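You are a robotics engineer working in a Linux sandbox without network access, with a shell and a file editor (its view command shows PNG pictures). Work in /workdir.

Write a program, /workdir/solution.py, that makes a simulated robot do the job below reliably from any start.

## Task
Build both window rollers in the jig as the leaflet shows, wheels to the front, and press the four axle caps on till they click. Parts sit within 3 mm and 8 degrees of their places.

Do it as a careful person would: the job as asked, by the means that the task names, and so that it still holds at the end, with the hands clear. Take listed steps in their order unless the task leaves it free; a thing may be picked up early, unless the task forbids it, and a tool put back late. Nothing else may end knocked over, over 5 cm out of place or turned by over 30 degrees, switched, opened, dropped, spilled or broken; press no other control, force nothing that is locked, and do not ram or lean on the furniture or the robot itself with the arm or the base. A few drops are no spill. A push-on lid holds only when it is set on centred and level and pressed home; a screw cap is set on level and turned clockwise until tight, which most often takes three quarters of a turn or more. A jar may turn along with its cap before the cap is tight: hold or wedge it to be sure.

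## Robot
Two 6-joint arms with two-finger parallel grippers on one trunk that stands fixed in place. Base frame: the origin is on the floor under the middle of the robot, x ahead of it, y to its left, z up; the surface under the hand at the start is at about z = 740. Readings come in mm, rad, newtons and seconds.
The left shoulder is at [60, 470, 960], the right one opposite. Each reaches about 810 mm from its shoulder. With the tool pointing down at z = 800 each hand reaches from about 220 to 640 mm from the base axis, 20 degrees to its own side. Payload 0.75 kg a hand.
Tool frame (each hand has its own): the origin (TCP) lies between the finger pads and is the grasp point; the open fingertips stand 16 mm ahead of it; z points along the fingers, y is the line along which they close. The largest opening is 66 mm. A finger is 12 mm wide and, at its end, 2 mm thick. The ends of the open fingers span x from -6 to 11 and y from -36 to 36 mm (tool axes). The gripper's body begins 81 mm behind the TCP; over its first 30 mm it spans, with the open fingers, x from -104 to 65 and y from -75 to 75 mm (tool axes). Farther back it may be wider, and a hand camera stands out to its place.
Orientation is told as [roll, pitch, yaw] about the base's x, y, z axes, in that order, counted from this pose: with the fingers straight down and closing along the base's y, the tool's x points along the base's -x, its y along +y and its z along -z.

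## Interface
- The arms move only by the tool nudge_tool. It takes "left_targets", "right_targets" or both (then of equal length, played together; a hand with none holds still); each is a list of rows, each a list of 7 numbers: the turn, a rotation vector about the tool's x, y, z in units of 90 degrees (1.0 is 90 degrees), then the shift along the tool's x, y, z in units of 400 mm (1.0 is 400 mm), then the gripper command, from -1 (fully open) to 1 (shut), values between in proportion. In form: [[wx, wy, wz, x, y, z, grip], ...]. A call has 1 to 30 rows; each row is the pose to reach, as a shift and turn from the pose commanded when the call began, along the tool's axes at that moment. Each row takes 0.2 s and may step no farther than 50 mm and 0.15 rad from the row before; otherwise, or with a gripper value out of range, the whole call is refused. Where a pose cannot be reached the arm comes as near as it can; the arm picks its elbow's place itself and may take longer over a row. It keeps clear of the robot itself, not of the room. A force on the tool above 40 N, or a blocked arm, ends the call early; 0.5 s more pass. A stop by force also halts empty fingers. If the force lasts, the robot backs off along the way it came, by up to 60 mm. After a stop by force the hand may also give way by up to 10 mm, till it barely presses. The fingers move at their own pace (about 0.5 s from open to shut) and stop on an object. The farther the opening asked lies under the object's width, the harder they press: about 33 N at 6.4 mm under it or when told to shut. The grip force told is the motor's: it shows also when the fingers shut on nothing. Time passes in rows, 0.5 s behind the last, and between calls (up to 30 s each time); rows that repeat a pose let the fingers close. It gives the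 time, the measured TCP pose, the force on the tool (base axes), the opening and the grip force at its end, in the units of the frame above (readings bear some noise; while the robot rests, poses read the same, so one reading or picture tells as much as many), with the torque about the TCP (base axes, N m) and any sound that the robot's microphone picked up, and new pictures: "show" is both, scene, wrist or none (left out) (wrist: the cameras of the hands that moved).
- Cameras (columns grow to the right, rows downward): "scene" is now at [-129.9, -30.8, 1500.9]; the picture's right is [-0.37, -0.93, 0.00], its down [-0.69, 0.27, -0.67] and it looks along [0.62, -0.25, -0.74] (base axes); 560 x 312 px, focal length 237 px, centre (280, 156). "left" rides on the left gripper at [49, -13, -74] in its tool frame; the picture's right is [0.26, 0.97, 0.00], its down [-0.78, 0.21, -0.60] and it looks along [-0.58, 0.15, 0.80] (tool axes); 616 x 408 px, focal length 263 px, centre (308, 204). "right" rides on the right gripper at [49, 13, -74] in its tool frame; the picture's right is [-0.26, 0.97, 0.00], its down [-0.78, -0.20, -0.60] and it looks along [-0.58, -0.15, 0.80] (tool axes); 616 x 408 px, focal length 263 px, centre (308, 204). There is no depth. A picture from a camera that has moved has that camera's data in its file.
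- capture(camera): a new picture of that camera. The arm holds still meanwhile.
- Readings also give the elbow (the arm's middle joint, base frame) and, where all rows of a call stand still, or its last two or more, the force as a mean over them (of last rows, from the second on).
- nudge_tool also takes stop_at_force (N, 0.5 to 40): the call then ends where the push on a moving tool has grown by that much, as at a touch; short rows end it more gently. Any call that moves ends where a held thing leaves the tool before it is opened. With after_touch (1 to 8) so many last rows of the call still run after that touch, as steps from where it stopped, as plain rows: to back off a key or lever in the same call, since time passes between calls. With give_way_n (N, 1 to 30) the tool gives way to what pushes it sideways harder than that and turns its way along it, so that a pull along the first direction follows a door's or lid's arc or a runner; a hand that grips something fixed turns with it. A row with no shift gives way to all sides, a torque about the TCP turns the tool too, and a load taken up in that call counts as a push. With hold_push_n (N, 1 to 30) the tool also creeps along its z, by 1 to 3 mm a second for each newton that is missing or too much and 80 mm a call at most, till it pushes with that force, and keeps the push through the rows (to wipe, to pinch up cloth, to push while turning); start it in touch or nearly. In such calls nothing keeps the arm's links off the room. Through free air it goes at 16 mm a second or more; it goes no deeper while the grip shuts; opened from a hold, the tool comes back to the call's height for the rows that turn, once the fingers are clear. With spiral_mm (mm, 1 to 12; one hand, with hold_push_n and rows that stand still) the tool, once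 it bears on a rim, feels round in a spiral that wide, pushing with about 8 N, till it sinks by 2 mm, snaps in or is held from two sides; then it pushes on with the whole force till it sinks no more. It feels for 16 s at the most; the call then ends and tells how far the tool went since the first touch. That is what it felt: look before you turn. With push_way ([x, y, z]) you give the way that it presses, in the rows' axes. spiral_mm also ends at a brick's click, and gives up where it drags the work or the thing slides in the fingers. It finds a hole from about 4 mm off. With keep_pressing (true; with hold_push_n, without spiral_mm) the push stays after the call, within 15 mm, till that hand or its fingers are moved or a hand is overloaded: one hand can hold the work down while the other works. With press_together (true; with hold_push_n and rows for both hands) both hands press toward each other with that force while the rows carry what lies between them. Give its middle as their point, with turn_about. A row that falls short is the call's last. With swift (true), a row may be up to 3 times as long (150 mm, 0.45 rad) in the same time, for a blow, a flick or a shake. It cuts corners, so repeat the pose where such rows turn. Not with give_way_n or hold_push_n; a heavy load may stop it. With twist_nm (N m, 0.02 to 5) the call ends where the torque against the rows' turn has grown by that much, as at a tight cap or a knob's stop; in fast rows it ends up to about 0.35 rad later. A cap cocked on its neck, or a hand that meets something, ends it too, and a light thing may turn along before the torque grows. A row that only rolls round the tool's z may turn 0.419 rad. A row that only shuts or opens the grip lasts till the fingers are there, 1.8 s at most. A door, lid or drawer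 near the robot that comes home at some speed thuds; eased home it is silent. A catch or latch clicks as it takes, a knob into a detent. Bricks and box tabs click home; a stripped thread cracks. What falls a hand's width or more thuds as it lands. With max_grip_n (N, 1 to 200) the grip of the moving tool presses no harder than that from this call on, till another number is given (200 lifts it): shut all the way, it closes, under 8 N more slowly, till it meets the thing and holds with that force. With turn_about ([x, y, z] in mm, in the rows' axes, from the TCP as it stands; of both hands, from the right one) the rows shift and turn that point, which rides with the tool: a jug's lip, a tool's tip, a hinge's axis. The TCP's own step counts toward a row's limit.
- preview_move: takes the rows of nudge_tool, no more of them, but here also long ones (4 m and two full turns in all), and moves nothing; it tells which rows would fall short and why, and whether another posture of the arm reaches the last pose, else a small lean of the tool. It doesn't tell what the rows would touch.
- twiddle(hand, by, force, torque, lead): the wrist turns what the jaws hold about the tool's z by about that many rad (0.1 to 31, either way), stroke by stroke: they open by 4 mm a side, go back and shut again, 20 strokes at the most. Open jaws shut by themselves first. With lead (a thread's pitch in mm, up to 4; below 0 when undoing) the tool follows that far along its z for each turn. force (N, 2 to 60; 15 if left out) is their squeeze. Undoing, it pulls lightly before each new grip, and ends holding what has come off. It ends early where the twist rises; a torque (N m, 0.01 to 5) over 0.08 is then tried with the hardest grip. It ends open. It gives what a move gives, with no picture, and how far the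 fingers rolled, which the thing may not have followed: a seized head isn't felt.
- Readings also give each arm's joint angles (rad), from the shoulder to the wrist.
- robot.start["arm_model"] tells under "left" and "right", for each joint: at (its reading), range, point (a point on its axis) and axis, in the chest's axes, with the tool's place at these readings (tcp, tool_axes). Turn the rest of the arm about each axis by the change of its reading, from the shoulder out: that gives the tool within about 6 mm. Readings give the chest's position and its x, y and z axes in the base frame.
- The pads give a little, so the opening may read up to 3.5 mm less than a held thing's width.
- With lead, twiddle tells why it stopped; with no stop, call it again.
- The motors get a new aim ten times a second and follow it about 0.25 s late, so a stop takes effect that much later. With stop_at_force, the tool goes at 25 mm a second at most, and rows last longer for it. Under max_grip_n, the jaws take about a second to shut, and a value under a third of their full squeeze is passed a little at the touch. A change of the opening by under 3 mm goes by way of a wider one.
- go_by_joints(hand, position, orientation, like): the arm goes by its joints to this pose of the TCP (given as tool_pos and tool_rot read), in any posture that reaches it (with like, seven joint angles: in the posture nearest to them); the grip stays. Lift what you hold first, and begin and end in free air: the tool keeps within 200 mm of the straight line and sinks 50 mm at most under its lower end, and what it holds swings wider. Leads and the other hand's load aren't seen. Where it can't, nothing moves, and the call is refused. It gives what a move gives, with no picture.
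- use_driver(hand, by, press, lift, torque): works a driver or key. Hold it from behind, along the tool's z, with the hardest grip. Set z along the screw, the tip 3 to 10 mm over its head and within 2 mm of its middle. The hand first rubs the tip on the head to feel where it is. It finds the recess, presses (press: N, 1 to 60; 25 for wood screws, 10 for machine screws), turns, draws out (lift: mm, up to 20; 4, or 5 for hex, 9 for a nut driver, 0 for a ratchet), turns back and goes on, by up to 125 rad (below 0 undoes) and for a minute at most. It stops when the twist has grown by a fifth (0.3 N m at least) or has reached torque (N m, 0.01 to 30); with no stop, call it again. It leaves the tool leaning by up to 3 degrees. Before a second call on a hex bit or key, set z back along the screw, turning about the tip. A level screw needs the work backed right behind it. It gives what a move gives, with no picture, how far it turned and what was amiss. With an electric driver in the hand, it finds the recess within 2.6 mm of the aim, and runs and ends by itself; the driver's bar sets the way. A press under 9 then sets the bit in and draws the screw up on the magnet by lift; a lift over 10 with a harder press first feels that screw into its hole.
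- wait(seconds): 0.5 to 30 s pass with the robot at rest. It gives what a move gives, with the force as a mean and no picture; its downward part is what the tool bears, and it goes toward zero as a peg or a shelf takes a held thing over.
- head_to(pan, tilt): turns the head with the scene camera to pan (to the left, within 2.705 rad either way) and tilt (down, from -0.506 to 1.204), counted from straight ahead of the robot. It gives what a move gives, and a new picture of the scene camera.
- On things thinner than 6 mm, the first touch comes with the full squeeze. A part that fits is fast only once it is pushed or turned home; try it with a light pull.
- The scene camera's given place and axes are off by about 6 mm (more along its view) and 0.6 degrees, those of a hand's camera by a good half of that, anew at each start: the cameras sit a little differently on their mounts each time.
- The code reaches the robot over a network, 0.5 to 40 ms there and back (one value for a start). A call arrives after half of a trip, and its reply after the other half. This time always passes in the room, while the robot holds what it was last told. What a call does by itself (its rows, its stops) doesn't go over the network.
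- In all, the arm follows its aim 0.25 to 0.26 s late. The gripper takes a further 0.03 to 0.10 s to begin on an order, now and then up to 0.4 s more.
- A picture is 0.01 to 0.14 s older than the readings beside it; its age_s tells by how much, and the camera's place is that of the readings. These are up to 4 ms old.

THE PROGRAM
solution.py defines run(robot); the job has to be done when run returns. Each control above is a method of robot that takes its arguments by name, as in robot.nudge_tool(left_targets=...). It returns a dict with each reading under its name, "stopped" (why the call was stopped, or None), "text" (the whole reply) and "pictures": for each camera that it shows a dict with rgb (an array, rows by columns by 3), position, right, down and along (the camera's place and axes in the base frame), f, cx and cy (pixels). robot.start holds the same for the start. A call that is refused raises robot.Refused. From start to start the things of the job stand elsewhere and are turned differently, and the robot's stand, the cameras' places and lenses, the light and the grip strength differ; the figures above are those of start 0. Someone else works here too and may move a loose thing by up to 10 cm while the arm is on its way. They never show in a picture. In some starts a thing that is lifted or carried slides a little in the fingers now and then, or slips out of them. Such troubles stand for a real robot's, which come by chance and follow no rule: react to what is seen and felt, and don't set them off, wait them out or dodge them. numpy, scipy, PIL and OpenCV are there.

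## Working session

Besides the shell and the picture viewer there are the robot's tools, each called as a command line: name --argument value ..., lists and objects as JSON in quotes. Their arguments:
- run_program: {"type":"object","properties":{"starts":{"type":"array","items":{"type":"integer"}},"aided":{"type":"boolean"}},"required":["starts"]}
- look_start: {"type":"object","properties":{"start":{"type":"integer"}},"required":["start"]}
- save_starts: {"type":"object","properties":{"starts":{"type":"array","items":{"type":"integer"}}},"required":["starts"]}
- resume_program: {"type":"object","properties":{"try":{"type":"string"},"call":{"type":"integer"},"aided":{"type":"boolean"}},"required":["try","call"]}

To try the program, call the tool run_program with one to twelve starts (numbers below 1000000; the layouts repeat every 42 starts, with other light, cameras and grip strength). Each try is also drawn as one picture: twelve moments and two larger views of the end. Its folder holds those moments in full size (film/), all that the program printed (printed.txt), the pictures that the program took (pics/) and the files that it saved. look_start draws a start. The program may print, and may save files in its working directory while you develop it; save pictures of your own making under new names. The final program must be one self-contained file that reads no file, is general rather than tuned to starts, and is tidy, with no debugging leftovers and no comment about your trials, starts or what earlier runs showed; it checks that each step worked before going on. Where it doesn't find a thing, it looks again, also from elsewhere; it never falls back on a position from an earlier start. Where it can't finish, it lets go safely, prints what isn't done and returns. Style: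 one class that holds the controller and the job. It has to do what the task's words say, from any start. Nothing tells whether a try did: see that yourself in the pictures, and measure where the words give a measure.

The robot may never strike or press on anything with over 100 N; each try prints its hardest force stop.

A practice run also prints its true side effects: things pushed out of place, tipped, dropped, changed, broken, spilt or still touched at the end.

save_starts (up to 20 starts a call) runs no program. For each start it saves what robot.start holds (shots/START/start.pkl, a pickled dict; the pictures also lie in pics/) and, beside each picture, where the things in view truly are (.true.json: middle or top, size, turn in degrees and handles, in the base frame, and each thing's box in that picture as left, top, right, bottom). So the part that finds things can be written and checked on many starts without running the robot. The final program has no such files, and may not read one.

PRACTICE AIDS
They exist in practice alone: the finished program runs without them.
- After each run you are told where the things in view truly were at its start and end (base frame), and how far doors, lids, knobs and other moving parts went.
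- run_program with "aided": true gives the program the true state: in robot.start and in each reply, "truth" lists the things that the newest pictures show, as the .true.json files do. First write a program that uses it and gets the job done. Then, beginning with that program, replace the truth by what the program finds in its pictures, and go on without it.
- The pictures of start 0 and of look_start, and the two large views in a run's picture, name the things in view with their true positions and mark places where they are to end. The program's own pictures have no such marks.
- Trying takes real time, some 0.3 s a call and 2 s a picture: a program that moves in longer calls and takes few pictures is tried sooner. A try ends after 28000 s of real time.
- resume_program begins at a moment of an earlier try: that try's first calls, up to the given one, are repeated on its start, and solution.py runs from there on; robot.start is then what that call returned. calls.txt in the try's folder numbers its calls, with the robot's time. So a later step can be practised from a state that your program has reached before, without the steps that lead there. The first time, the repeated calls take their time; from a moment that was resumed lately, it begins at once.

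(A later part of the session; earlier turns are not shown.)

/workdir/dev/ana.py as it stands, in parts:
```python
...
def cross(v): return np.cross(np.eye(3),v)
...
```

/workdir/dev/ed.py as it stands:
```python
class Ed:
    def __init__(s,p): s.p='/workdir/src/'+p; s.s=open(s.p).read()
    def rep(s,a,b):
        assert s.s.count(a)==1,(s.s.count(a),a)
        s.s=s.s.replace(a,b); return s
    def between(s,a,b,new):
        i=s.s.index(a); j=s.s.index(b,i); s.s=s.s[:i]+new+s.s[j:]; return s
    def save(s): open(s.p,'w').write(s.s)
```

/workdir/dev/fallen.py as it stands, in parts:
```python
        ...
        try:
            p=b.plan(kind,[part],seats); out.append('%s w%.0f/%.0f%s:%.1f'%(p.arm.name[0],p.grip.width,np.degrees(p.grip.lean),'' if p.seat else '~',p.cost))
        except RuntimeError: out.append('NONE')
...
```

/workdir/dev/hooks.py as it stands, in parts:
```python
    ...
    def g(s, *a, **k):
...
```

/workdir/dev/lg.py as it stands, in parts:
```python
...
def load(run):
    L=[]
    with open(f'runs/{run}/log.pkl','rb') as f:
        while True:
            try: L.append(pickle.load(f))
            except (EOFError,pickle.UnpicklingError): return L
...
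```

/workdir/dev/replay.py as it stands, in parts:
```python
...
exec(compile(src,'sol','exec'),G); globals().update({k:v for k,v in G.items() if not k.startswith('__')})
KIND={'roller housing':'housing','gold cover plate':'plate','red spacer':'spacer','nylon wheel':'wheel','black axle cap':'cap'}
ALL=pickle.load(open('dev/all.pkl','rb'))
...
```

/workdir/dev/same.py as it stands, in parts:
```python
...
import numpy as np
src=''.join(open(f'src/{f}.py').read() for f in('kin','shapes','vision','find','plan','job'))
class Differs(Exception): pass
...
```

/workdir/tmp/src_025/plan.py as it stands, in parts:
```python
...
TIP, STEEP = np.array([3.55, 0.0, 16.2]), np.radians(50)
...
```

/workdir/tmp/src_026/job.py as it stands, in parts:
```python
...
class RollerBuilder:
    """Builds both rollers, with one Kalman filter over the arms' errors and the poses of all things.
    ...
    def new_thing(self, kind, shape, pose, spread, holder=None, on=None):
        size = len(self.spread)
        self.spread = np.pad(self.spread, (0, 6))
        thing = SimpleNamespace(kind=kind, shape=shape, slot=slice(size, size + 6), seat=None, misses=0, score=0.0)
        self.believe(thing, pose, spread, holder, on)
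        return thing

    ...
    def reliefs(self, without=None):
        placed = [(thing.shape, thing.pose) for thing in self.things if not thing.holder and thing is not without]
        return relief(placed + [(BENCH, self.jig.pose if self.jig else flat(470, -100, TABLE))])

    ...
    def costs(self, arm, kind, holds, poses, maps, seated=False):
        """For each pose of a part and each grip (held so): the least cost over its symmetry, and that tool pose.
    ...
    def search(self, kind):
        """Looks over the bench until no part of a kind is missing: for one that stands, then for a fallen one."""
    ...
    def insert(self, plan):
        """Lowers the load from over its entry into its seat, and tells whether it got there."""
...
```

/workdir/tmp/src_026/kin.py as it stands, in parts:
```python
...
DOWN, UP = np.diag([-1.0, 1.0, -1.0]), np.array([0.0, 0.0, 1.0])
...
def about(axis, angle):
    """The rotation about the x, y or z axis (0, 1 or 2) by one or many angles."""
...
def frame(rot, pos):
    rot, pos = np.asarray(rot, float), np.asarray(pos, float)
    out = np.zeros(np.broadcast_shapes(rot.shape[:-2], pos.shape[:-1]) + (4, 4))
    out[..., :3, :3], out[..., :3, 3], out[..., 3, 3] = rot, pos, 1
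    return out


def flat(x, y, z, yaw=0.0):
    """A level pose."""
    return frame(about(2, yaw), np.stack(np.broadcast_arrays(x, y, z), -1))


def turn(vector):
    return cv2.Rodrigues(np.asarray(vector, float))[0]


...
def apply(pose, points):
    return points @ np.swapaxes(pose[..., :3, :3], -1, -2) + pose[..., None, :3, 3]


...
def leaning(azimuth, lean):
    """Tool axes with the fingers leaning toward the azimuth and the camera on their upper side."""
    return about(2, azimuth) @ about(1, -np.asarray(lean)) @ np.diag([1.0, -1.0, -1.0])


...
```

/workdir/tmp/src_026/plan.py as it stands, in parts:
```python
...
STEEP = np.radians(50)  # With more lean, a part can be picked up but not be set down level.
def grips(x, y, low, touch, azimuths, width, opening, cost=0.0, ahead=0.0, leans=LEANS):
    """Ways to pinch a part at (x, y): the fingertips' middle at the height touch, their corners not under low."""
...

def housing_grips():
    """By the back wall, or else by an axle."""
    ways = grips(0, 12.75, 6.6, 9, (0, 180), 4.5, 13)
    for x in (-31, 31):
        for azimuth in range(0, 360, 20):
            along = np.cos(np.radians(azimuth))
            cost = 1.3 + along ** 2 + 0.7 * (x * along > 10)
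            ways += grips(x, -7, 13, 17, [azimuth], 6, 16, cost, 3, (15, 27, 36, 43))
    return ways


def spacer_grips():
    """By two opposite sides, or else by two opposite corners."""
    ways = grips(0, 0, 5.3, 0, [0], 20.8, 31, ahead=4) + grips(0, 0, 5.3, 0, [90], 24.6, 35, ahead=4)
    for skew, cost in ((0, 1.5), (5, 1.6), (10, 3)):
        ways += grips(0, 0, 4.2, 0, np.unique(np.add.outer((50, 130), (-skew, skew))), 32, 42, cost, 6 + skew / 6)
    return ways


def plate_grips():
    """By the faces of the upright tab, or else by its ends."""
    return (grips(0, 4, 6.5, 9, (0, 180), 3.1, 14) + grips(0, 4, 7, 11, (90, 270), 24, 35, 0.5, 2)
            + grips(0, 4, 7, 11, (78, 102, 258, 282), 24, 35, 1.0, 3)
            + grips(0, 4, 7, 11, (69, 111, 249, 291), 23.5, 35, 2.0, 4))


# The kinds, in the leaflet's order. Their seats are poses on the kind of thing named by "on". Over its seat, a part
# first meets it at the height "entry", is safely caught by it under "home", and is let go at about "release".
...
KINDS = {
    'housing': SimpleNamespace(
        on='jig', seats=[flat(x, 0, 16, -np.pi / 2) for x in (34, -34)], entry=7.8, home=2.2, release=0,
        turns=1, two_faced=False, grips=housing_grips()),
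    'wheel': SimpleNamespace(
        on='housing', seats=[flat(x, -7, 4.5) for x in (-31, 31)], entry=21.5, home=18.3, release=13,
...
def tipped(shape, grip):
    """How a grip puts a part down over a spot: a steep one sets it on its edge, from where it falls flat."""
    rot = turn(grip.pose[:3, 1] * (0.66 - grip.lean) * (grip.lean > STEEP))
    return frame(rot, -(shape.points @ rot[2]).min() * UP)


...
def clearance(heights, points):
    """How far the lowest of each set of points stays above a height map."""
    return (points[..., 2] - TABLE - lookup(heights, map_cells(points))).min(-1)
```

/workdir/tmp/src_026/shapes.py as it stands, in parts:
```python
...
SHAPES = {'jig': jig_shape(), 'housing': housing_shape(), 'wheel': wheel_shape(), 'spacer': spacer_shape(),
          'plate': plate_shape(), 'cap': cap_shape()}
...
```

View /workdir/view/v.png

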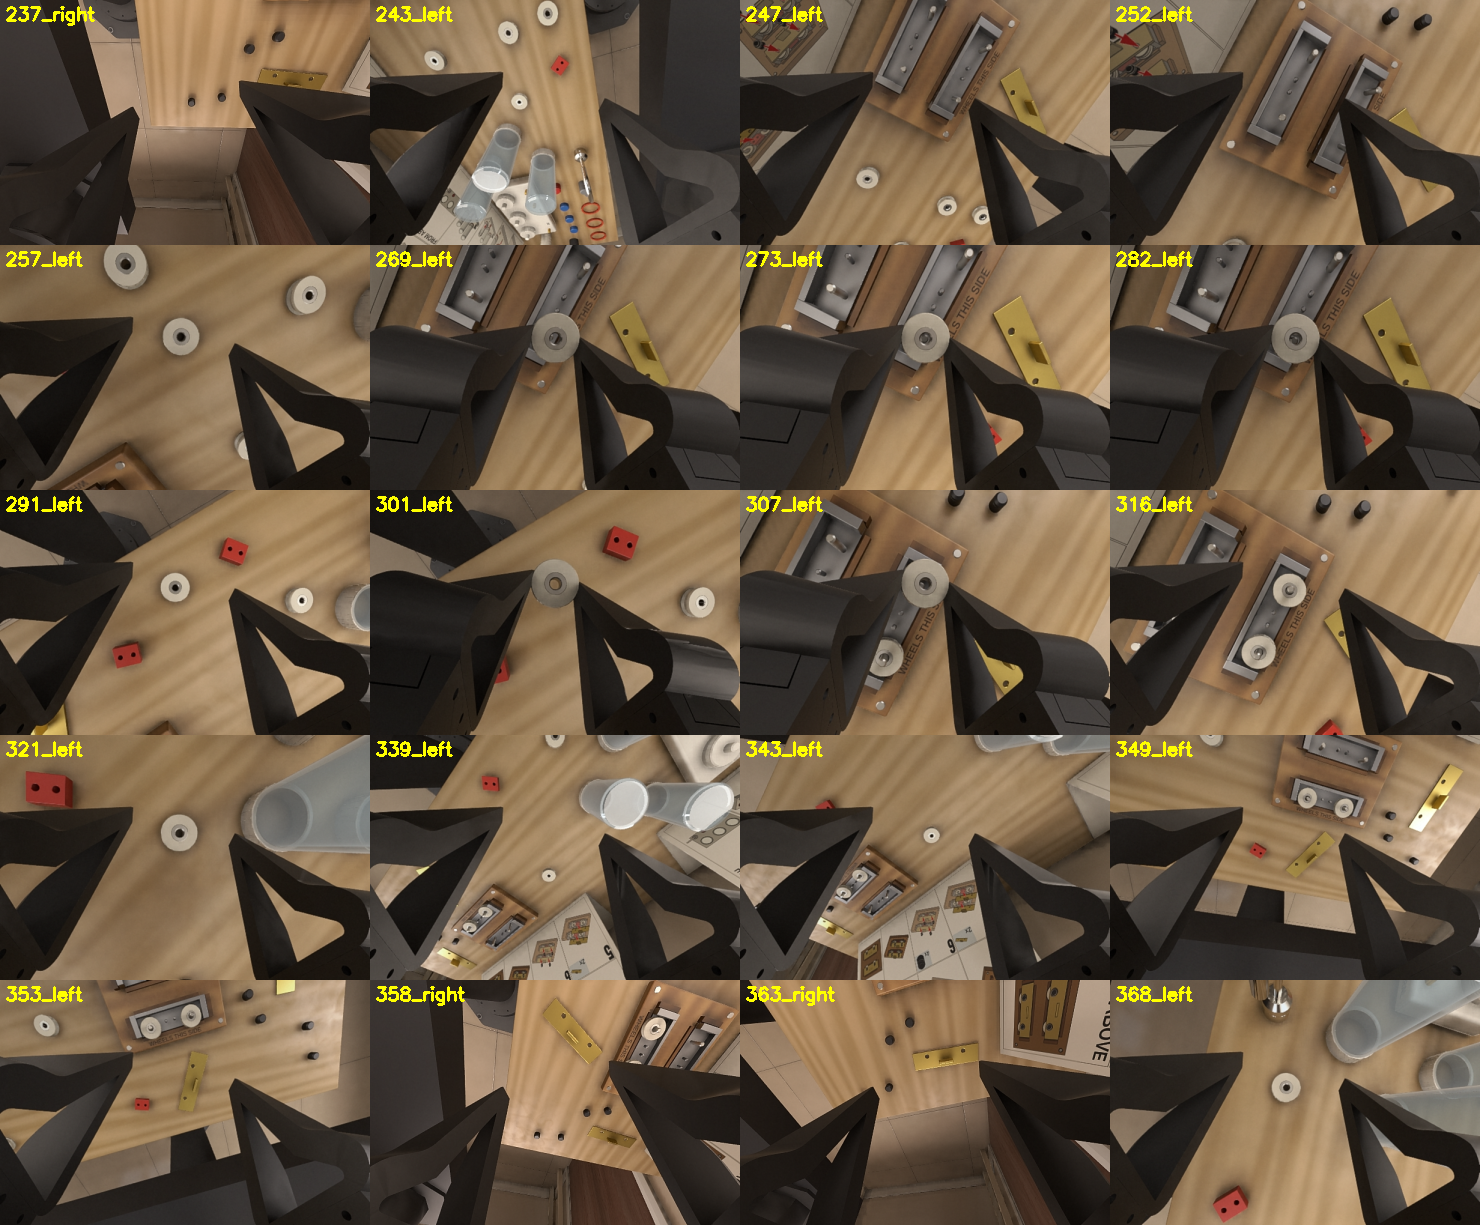

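```bash
cd /workdir && python3 - <<'EOF'
import glob,re,pickle,numpy as np
ALL=pickle.load(open('dev/all.pkl','rb'))
tot=0
for f in sorted(glob.glob('runs/0[12][0-9]_*/trace.txt')):
    run=f.split('/')[1]
    if int(run[:3])<16: continue
    tot+=1
    s=int(run.split('start')[1]); jig=np.array(ALL[s%42][0]); L=open(f).read().split('\n'); kind=None
    for i,l in enumerate(L):
        if ' PLAN ' in l: kind=l.split()[2]
        if ('MISHAP' in l and ('left the tool' in l or 'slipped' in l)) or ' DROP ' in l:
            nxt=next((m for m in L[i+1:] if ('UNEARTH' in m and 'False' not in m) or 'ADD '+kind in m or ' PLAN ' in m),'')
            m=re.search(r'\[([^\]]*)\]',nxt)
            p=np.array(m.group(1).replace(',',' ').split(),float)-[*jig,740,0] if m else None
            print(run[:3],s,'T' if 'DROP' in l else ' ',kind,nxt.split()[1] if nxt else None,None if p is None else p.round().astype(int),re.findall('tilt \d+',nxt), open('runs/'+run+'/printed.txt').read().strip().split('\n')[-1][:8])
print(tot)
EOF
```

```text
017 11   plate PLAN [  29 -197    0  -96] [] Both rol
017 2   spacer PLAN [-221  246    0   94] [] Both rol
017 7   housing PLAN [-130   70    0   48] [] Both rol
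018 211   spacer PLAN [-158   -7    0  142] [] Both rol
018 243   plate PLAN [-93 -99   0 -89] [] Both rol
019 255 T housing PLAN [-86 114   0   0] [] Not done
019 255 T spacer PLAN [-84   4   0  88] [] Not done
019 255 T plate PLAN [-108  -23    0  -82] [] Not done
019 255 T cap PLAN [-110 -169    0    0] [] Not done
019 255 T cap PLAN [-170 -129    0    0] [] Not done
019 257 T housing PLAN [-144   56    0    0] [] Not done
019 257 T wheel PLAN [-179  237    0    0] [] Not done
019 257 T plate PLAN [  47 -188    0  -69] [] Not done
019 257   plate PLAN [-131 -256    0    0] [] Not done
019 257 T cap PLAN [-187 -130    0    0] [] Not done
019 259 T wheel PLAN [-178  259    0    0] [] Not done
019 259 T wheel PLAN [-149  -49    0    0] [] Not done
019 259 T spacer PLAN [ -16 -122    0   88] [] Not done
019 259   spacer PLAN [-152    4    0    4] [] Not done
019 259 T plate PLAN [-133  -84    0  174] [] Not done
019 259 T cap PLAN [ -88 -253    0    0] [] Not done
019 259 T cap PLAN [ -92 -139    0    0] [] Not done
019 259 T cap PLAN [-191   84    0    0] [] Not done
019 260 T housing PLAN [  60  298    0 -121] [] Not done
019 260 T spacer PLAN [-181  241    0 -141] [] Not done
019 260 T plate PLAN [-25 273   0  58] [] Not done
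019 260   plate PLAN [-29 275   0  56] [] Not done
019 260 T cap PLAN [-162 -247    0    0] [] Not done
019 260 T cap None None [] Not done
019 261   housing PLAN [-141  104    0  176] [] Not done
019 261 T spacer PLAN [-91 -36   0  84] [] Not done
019 261 T spacer PLAN [-160  -63    0  109] [] Not done
019 261 T plate PLAN [  -1 -252    0 -168] [] Not done
019 261 T cap PLAN [ -84 -162    0    0] [] Not done
019 261 T cap PLAN [  19 -177    0    0] [] Not done
019 263 T housing PLAN [-116  186    0    0] [] Not done
019 263 T wheel PLAN [-197   66    0    0] [] Not done
019 263 T plate PLAN [ -48 -204    0   94] [] Not done
019 263 T cap PLAN [-136 -180    0    1] [] Not done
019 266 T wheel PLAN [-193  -49    0  170] [] Not done
019 266 T spacer PLAN [-186 -116    0  100] [] Not done
019 266 T spacer PLAN [-181   70    0   25] [] Not done
019 266 T plate PLAN [-109  -55    0   83] [] Not done
019 266 T cap PLAN [  16 -200    0    0] [] Not done
019 267 T housing PLAN [-178  187    0   -1] [] Not done
019 267 T wheel PLAN [-121  211    0   -1] [] Not done
019 267 T plate PLAN [ -20 -204    0  -98] [] Not done
019 267 T cap PLAN [-179 -238    0   -1] [] Not done
019 270 T housing PLAN [  -2  174    0 -118] [] numpy.li
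019 285 T housing PLAN [-186  -10    0   63] [] Not done
019 285   housing PLAN [-141  133    0    0] [] Not done
020 303   plate PLAN [-132  -49    0   52] [] Both rol
020 309   plate PLAN [-180   -7    0   66] [] Both rol
020 309   plate PLAN [-184   -8    0   69] [] Both rol
021 312 T housing UNEARTH [-21  -5  17 -91] ['tilt 2'] Not done
021 312 T wheel UNEARTH [-14  16  25  71] ['tilt 74'] Not done
021 313 T housing UNEARTH [ 30   1  23 -94] ['tilt 7'] Both rol
021 313 T wheel UNEARTH [ 26  53  32 102] ['tilt 2'] Both rol
021 313 T plate UNEARTH [ 37  -2  38 -91] ['tilt 25'] Both rol
021 313 T cap UNEARTH [ -29   32   31 -131] ['tilt 2'] Both rol
021 314 T housing UNEARTH [-30 -14  21 -90] ['tilt 4'] Not done
021 314 T wheel ADD [ 50 102   0   0] [] Not done
021 314 T plate UNEARTH [-31 -10  32 -91] ['tilt 1'] Not done
021 314 T cap UNEARTH [31 21 36 21] ['tilt 1'] Not done
021 315 T housing UNEARTH [ 42  -7  22 -89] ['tilt 5'] Not done
021 315 T wheel UNEARTH [   4   38   19 -172] ['tilt 9'] Not done
021 315 T spacer UNEARTH [-32  -6  25  90] ['tilt 6'] Not done
021 315 T plate UNEARTH [  1  -2  23 -90] ['tilt 31'] Not done
021 316 T wheel ADD [-104    6    0    0] [] Not done
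021 316 T spacer UNEARTH [  5  -5  33 178] ['tilt 94'] Not done
021 316 T plate UNEARTH [-13  -4  30 -90] ['tilt 45'] Not done
021 316 T cap UNEARTH [-101  -61    2   -3] ['tilt 13'] Not done
021 317 T housing UNEARTH [-26  -5  18 -90] ['tilt 8'] Both rol
021 317 T plate ADD [-83  -6   0 -94] [] Both rol
021 317 T cap UNEARTH [30 27 36 74] ['tilt 1'] Both rol
024 318 T spacer ADD [-89 -16   0 147] [] Both rol
024 318 T plate UNEARTH [ 38  -2  31 -90] ['tilt 1'] Both rol
024 319 T spacer UNEARTH [-38   1  21 -90] ['tilt 6'] Both rol
024 319 T plate ADD [-96  -2   0 -87] [] Both rol
024 320 T spacer UNEARTH [   2  -29   28 -148] ['tilt 87'] Not done
024 321 T spacer UNEARTH [-35   5  32  90] ['tilt 29'] Both rol
024 321 T plate UNEARTH [ 34 -23  40 -91] ['tilt 38'] Both rol
024 322 T spacer UNEARTH [ 1 48 16 82] ['tilt 1'] Not done
024 323 T spacer ADD [-105    3    0  106] [] Both rol
024 323 T plate UNEARTH [ 36  -7  33 -90] ['tilt 2'] Both rol
024 324 T spacer UNEARTH [-2 -6 18 93] ['tilt 5'] Both rol
024 324 T plate UNEARTH [-37  -7  31 -91] ['tilt 1'] Both rol
024 325 T spacer UNEARTH [34  0 23 90] ['tilt 6'] Not done
025 326   plate ADD [-128 -196    0  112] [] Both rol
025 326   plate ADD [-124 -202    0  112] [] Both rol
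025 328   housing ADD [-12 118   0  21] [] Both rol
025 328   plate ADD [ -53 -223    0 -100] [] Both rol
025 338   plate UNEARTH [ -25   15   34 -136] ['tilt 15'] Both rol
025 338   plate ADD [ -66 -237    0  109] [] Both rol
027 344   spacer ADD [-202   19    0   96] [] Both rol
77<stdin>:15: SyntaxWarning: invalid escape sequence '\d'
```

```bash
cd /workdir && cat > dev/fallen2.py <<'EOF'
"""fallen2.py N case...: share of random fallen poses with a feasible take (either arm)"""
import sys,time,pickle,collections,numpy as np
exec(''.join(open(f'src/{f}.py').read() for f in('kin','shapes','vision','find','plan','job')))
KIND={'roller housing':'housing','gold cover plate':'plate','red spacer':'spacer','nylon wheel':'wheel','black axle cap':'cap'}
A=pickle.load(open('dev/all.pkl','rb'))
def lay(kind,x,y,z,yaw,t,ax=0):
    rot=about(2,yaw)@about(ax,np.radians(t)); P=SHAPES[kind].points@rot.T
    return frame(rot,np.r_[np.array([x,y])-(rot@SHAPES[kind].middle)[:2],740+z-P[:,2].min()])
def bench(r): 
    return r.uniform(-190,60),r.uniform(-200,260)
CASES={'hback':lambda r:('housing',*bench(r),0,r.uniform(0,6.3),-90),'hfront':lambda r:('housing',*bench(r),0,r.uniform(0,6.3),90),
 'hinv':lambda r:('housing',*bench(r),0,r.uniform(0,6.3),-153),
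 'hjig':lambda r:('housing',r.choice([-62,0,0,58]),r.normal(0,8),16,-np.pi/2+r.normal(0,.05),r.choice([-90,90])),
 'pinv1':lambda r:('plate',*bench(r),0,r.uniform(0,6.3),139),'pinv2':lambda r:('plate',*bench(r),0,r.uniform(0,6.3),-122),
 'sflat':lambda r:('spacer',r.normal(0,1),r.normal(0,20),17,r.uniform(0,6.3),0),
 'sflat0':lambda r:('spacer',r.normal(0,1),r.normal(0,20),17,np.pi/2+r.normal(0,.3),0),
 'sside':lambda r:('spacer',r.normal(0,2),r.normal(0,20),16,r.uniform(0,6.3),90,r.integers(2)),
 'sbench':lambda r:('spacer',*bench(r),0,r.uniform(0,6.3),90,r.integers(2)),
 'sback':lambda r:('spacer',r.normal(80,3),r.normal(0,25),0,r.uniform(0,6.3),r.choice([0,90])),
 'wside':lambda r:('wheel',*bench(r),0,r.uniform(0,6.3),90),'cside':lambda r:('cap',*bench(r),0,r.uniform(0,6.3),90)}
for case in sys.argv[2:]:
    r=np.random.default_rng(1); ok=0; n=0; G=collections.Counter(); t0=time.time(); bad=[]
    while n<int(sys.argv[1]):
        s=r.integers(42); (jx,jy),T=A[s]; c=CASES[case](r); kind=c[0]; b=RollerBuilder(SimpleNamespace(start={}))
        b.jig=b.new_thing('jig',SHAPES['jig'],flat(jx,jy,740.),np.ones(6)); b.things=[b.jig]
        for k,F in KINDS.items():
            seats=[SimpleNamespace(on=t,pose=p) for t in b.things if t.kind==F.on for p in F.seats]
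            if k==kind: break
            for seat in seats: b.things.append(b.new_thing(k,SHAPES[k],seat.on.pose@seat.pose,np.ones(6))); b.things[-1].seat=seat
        later=list(KINDS)[list(KINDS).index(kind)+1:]
        for t in T:
            if KIND.get(t['name']) in later: k=KIND[t['name']]; b.things.append(b.new_thing(k,SHAPES[k],flat(*t['centre'][:2],740.,np.radians(t['yaw'])),np.ones(6)))
        pose=flat(jx,jy,0)@lay(*c); maps=b.reliefs()
        if clearance(maps.close,apply(pose,SHAPES[kind].points))<-4.5: continue
        if KINDS[kind].two_faced and pose[2,2]<0.5*pose[0,2]: pose=pose@frame(about(0,np.pi),SHAPES[kind].height*UP)
        n+=1; grips=KINDS[kind].grips; holds=np.array([g.pose for g in grips])
        cost=np.min([b.costs(a,kind,holds,pose[None],maps)[0][0] for a in b.arms],0)+np.tile([g.cost for g in grips],2)
        if np.isfinite(cost.min()): ok+=1; g=(2*grips)[cost.argmin()]; G['w%.0f/%.0f'%(g.width,np.degrees(g.lean))]+=1
        else: bad.append((int(jx),int(np.degrees(c[4])%360)))
    print(case,'%d/%d'%(ok,n),dict(G.most_common(9)),'bad',sorted(bad)[:0],flush=True)
EOF
export OMP_NUM_THREADS=1 OPENBLAS_NUM_THREADS=1; (python3 dev/fallen2.py 100 hback hfront hinv hjig pinv1 pinv2 & python3 dev/fallen2.py 100 sflat sflat0 sside sbench sback wside cside; wait)
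```

```text
sflat 92/100 {'w32/15': 18, 'w21/25': 16, 'w25/15': 15, 'w21/15': 14, 'w25/25': 9, 'w32/25': 6, 'w32/33': 4, 'w25/33': 3, 'w25/39': 2} bad []
hback 71/100 {'w6/43': 71} bad []
sflat0 92/100 {'w25/15': 45, 'w25/25': 18, 'w25/39': 11, 'w32/33': 5, 'w32/15': 4, 'w25/33': 4, 'w32/25': 3, 'w25/5': 1, 'w32/39': 1} bad []
sside 11/100 {'w21/75': 5, 'w25/75': 3, 'w21/55': 2, 'w21/65': 1} bad []
hfront 58/100 {'w6/43': 58} bad []
sbench 87/100 {'w21/75': 42, 'w25/75': 37, 'w21/65': 3, 'w25/55': 2, 'w25/65': 1, 'w21/55': 1, 'w25/46': 1} bad []
hinv 0/100 {} bad []
hjig 23/100 {'w6/43': 23} bad []
sback 0/100 {} bad []
pinv1 0/100 {} bad []
wside 99/100 {'w30/75': 97, 'w30/65': 2} bad []
cside 79/100 {'w14/75': 75, 'w14/65': 4} bad []
pinv2 0/100 {} bad []
```

```bash
cd /workdir && python3 - <<'EOF'
import sys; sys.path.insert(0,'dev')
from ed import Ed
p=Ed('plan.py')
p.rep('''def housing_grips():
    """By the back wall, or else by an axle."""
''','''def rim_grips(x, y, z, azimuths, width, cost):
    """Ways to pinch a part that has fallen over between its top and its bottom, the fingertips at (x, y, z)."""
    rots = [leaning(azimuth, np.pi / 2) @ about(2, side * np.pi / 2)
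            for azimuth in np.radians(azimuths) for side in (-1, 1)]
    return [SimpleNamespace(pose=frame(rot, (x, y, z) - rot @ TIP), width=width, opening=width + 10, lean=np.pi / 2,
                            cost=cost) for rot in rots]


def housing_grips():
    """By the back wall, or else by an axle, which can be reached also when the housing lies on its side."""
''').rep('''            ways += grips(x, -7, 13, 17, [azimuth], 6, 16, cost, 3, (15, 27, 36, 43))
''','''            ways += grips(x, -7, 13, 17, [azimuth], 6, 16, cost, 3, (15, 27, 36, 43))
        ways += grips(x, -7, 14, 0, (70, 90, 110), 6, 16, 1.3, 3, (60, 75, 90, 105))
        ways += grips(x, -7, 16, 0, (250, 270, 290), 6, 16, 1.3, 3, (55, 68))
''').rep('''    """By two opposite sides, or else by two opposite corners."""''','''    """By two opposite sides, by two opposite corners, or by its faces."""''').rep('''6 + skew / 6)
    return ways
''','''6 + skew / 6)
    return ways + rim_grips(0, 0, 4.7, range(0, 180, 12), 9.4, 3)
''').rep('''    """By the faces of the upright tab, or else by its ends."""''','''    """By the faces of the upright tab, by its ends, or by a long edge when the plate lies upside down."""''').rep('''            + grips(0, 4, 7, 11, (69, 111, 249, 291), 23.5, 35, 2.0, 4))
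''','''            + grips(0, 4, 7, 11, (69, 111, 249, 291), 23.5, 35, 2.0, 4)
            + [grip for x in (-22, 22) for y in (-7, 7)
               for grip in rim_grips(x, y, 1.25, np.arange(-30, 31, 15) - 90 * np.sign(y), 2.5, 3)])
''').rep('''    rot = turn(grip.pose[:3, 1] * (0.66 - grip.lean) * (grip.lean > STEEP))
''','''    axis = np.cross(UP, grip.pose[:3, 2]) / np.sin(grip.lean)
    rot = turn(axis * (grip.lean - 0.66) * (grip.lean > STEEP))
''').save()
EOF
export OMP_NUM_THREADS=1 OPENBLAS_NUM_THREADS=1; (python3 dev/fallen2.py 100 hback hfront hinv hjig pinv1 pinv2 & python3 dev/fallen2.py 100 sflat sflat0 sside sbench sback; wait)
```

```text
sflat 92/100 {'w32/15': 18, 'w21/25': 16, 'w25/15': 15, 'w21/15': 14, 'w25/25': 9, 'w32/25': 6, 'w32/33': 4, 'w25/33': 3, 'w25/39': 2} bad []
hback 99/100 {'w6/75': 88, 'w6/90': 9, 'w6/105': 2} bad []
sflat0 92/100 {'w25/15': 45, 'w25/25': 18, 'w25/39': 11, 'w32/33': 5, 'w32/15': 4, 'w25/33': 4, 'w32/25': 3, 'w25/5': 1, 'w32/39': 1} bad []
sside 83/100 {'w9/90': 72, 'w21/75': 5, 'w25/75': 3, 'w21/55': 2, 'w21/65': 1} bad []
hfront 83/100 {'w6/68': 83} bad []
sbench 98/100 {'w21/75': 42, 'w25/75': 37, 'w9/90': 14, 'w21/65': 3, 'w25/65': 1, 'w25/46': 1} bad []
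hinv 64/100 {'w6/105': 64} bad []
hjig 63/100 {'w6/90': 18, 'w6/68': 17, 'w6/75': 12, 'w6/105': 10, 'w6/55': 3, 'w6/43': 3} bad []
sback 1/100 {'w9/90': 1} bad []
pinv1 67/100 {'w2/90': 67} bad []
pinv2 88/100 {'w2/90': 88} bad []
```

```bash
cd /workdir && ls && wc -l src/*.py && diff -r src tmp/src_026 | head -150
```

```text
__pycache__
build.sh
dev
pics
runs
shots
solution.py
src
start0
tmp
view
  155 src/find.py
  902 src/job.py
  221 src/kin.py
  147 src/plan.py
  134 src/shapes.py
  197 src/vision.py
 1756 total
diff -r src/plan.py tmp/src_026/plan.py
21,28d20
< def rim_grips(x, y, z, azimuths, width, cost):
<     """Ways to pinch a part that has fallen over between its top and its bottom, the fingertips at (x, y, z)."""
<     rots = [leaning(azimuth, np.pi / 2) @ about(2, side * np.pi / 2)
<             for azimuth in np.radians(azimuths) for side in (-1, 1)]
<     return [SimpleNamespace(pose=frame(rot, (x, y, z) - rot @ TIP), width=width, opening=width + 10, lean=np.pi / 2,
<                             cost=cost) for rot in rots]
< 
< 
30c22
<     """By the back wall, or else by an axle, which can be reached also when the housing lies on its side."""
---
>     """By the back wall, or else by an axle."""
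37,38d28
<         ways += grips(x, -7, 14, 0, (70, 90, 110), 6, 16, 1.3, 3, (60, 75, 90, 105))
<         ways += grips(x, -7, 16, 0, (250, 270, 290), 6, 16, 1.3, 3, (55, 68))
43c33
<     """By two opposite sides, by two opposite corners, or by its faces."""
---
>     """By two opposite sides, or else by two opposite corners."""
47c37
<     return ways + rim_grips(0, 0, 4.7, range(0, 180, 12), 9.4, 3)
---
>     return ways
51c41
<     """By the faces of the upright tab, by its ends, or by a long edge when the plate lies upside down."""
---
>     """By the faces of the upright tab, or else by its ends."""
54,56c44
<             + grips(0, 4, 7, 11, (69, 111, 249, 291), 23.5, 35, 2.0, 4)
<             + [grip for x in (-22, 22) for y in (-7, 7)
<                for grip in rim_grips(x, y, 1.25, np.arange(-30, 31, 15) - 90 * np.sign(y), 2.5, 3)])
---
>             + grips(0, 4, 7, 11, (69, 111, 249, 291), 23.5, 35, 2.0, 4))
83,84c71
<     axis = np.cross(UP, grip.pose[:3, 2]) / np.sin(grip.lean)
<     rot = turn(axis * (grip.lean - 0.66) * (grip.lean > STEEP))
---
>     rot = turn(grip.pose[:3, 1] * (0.66 - grip.lean) * (grip.lean > STEEP))
```

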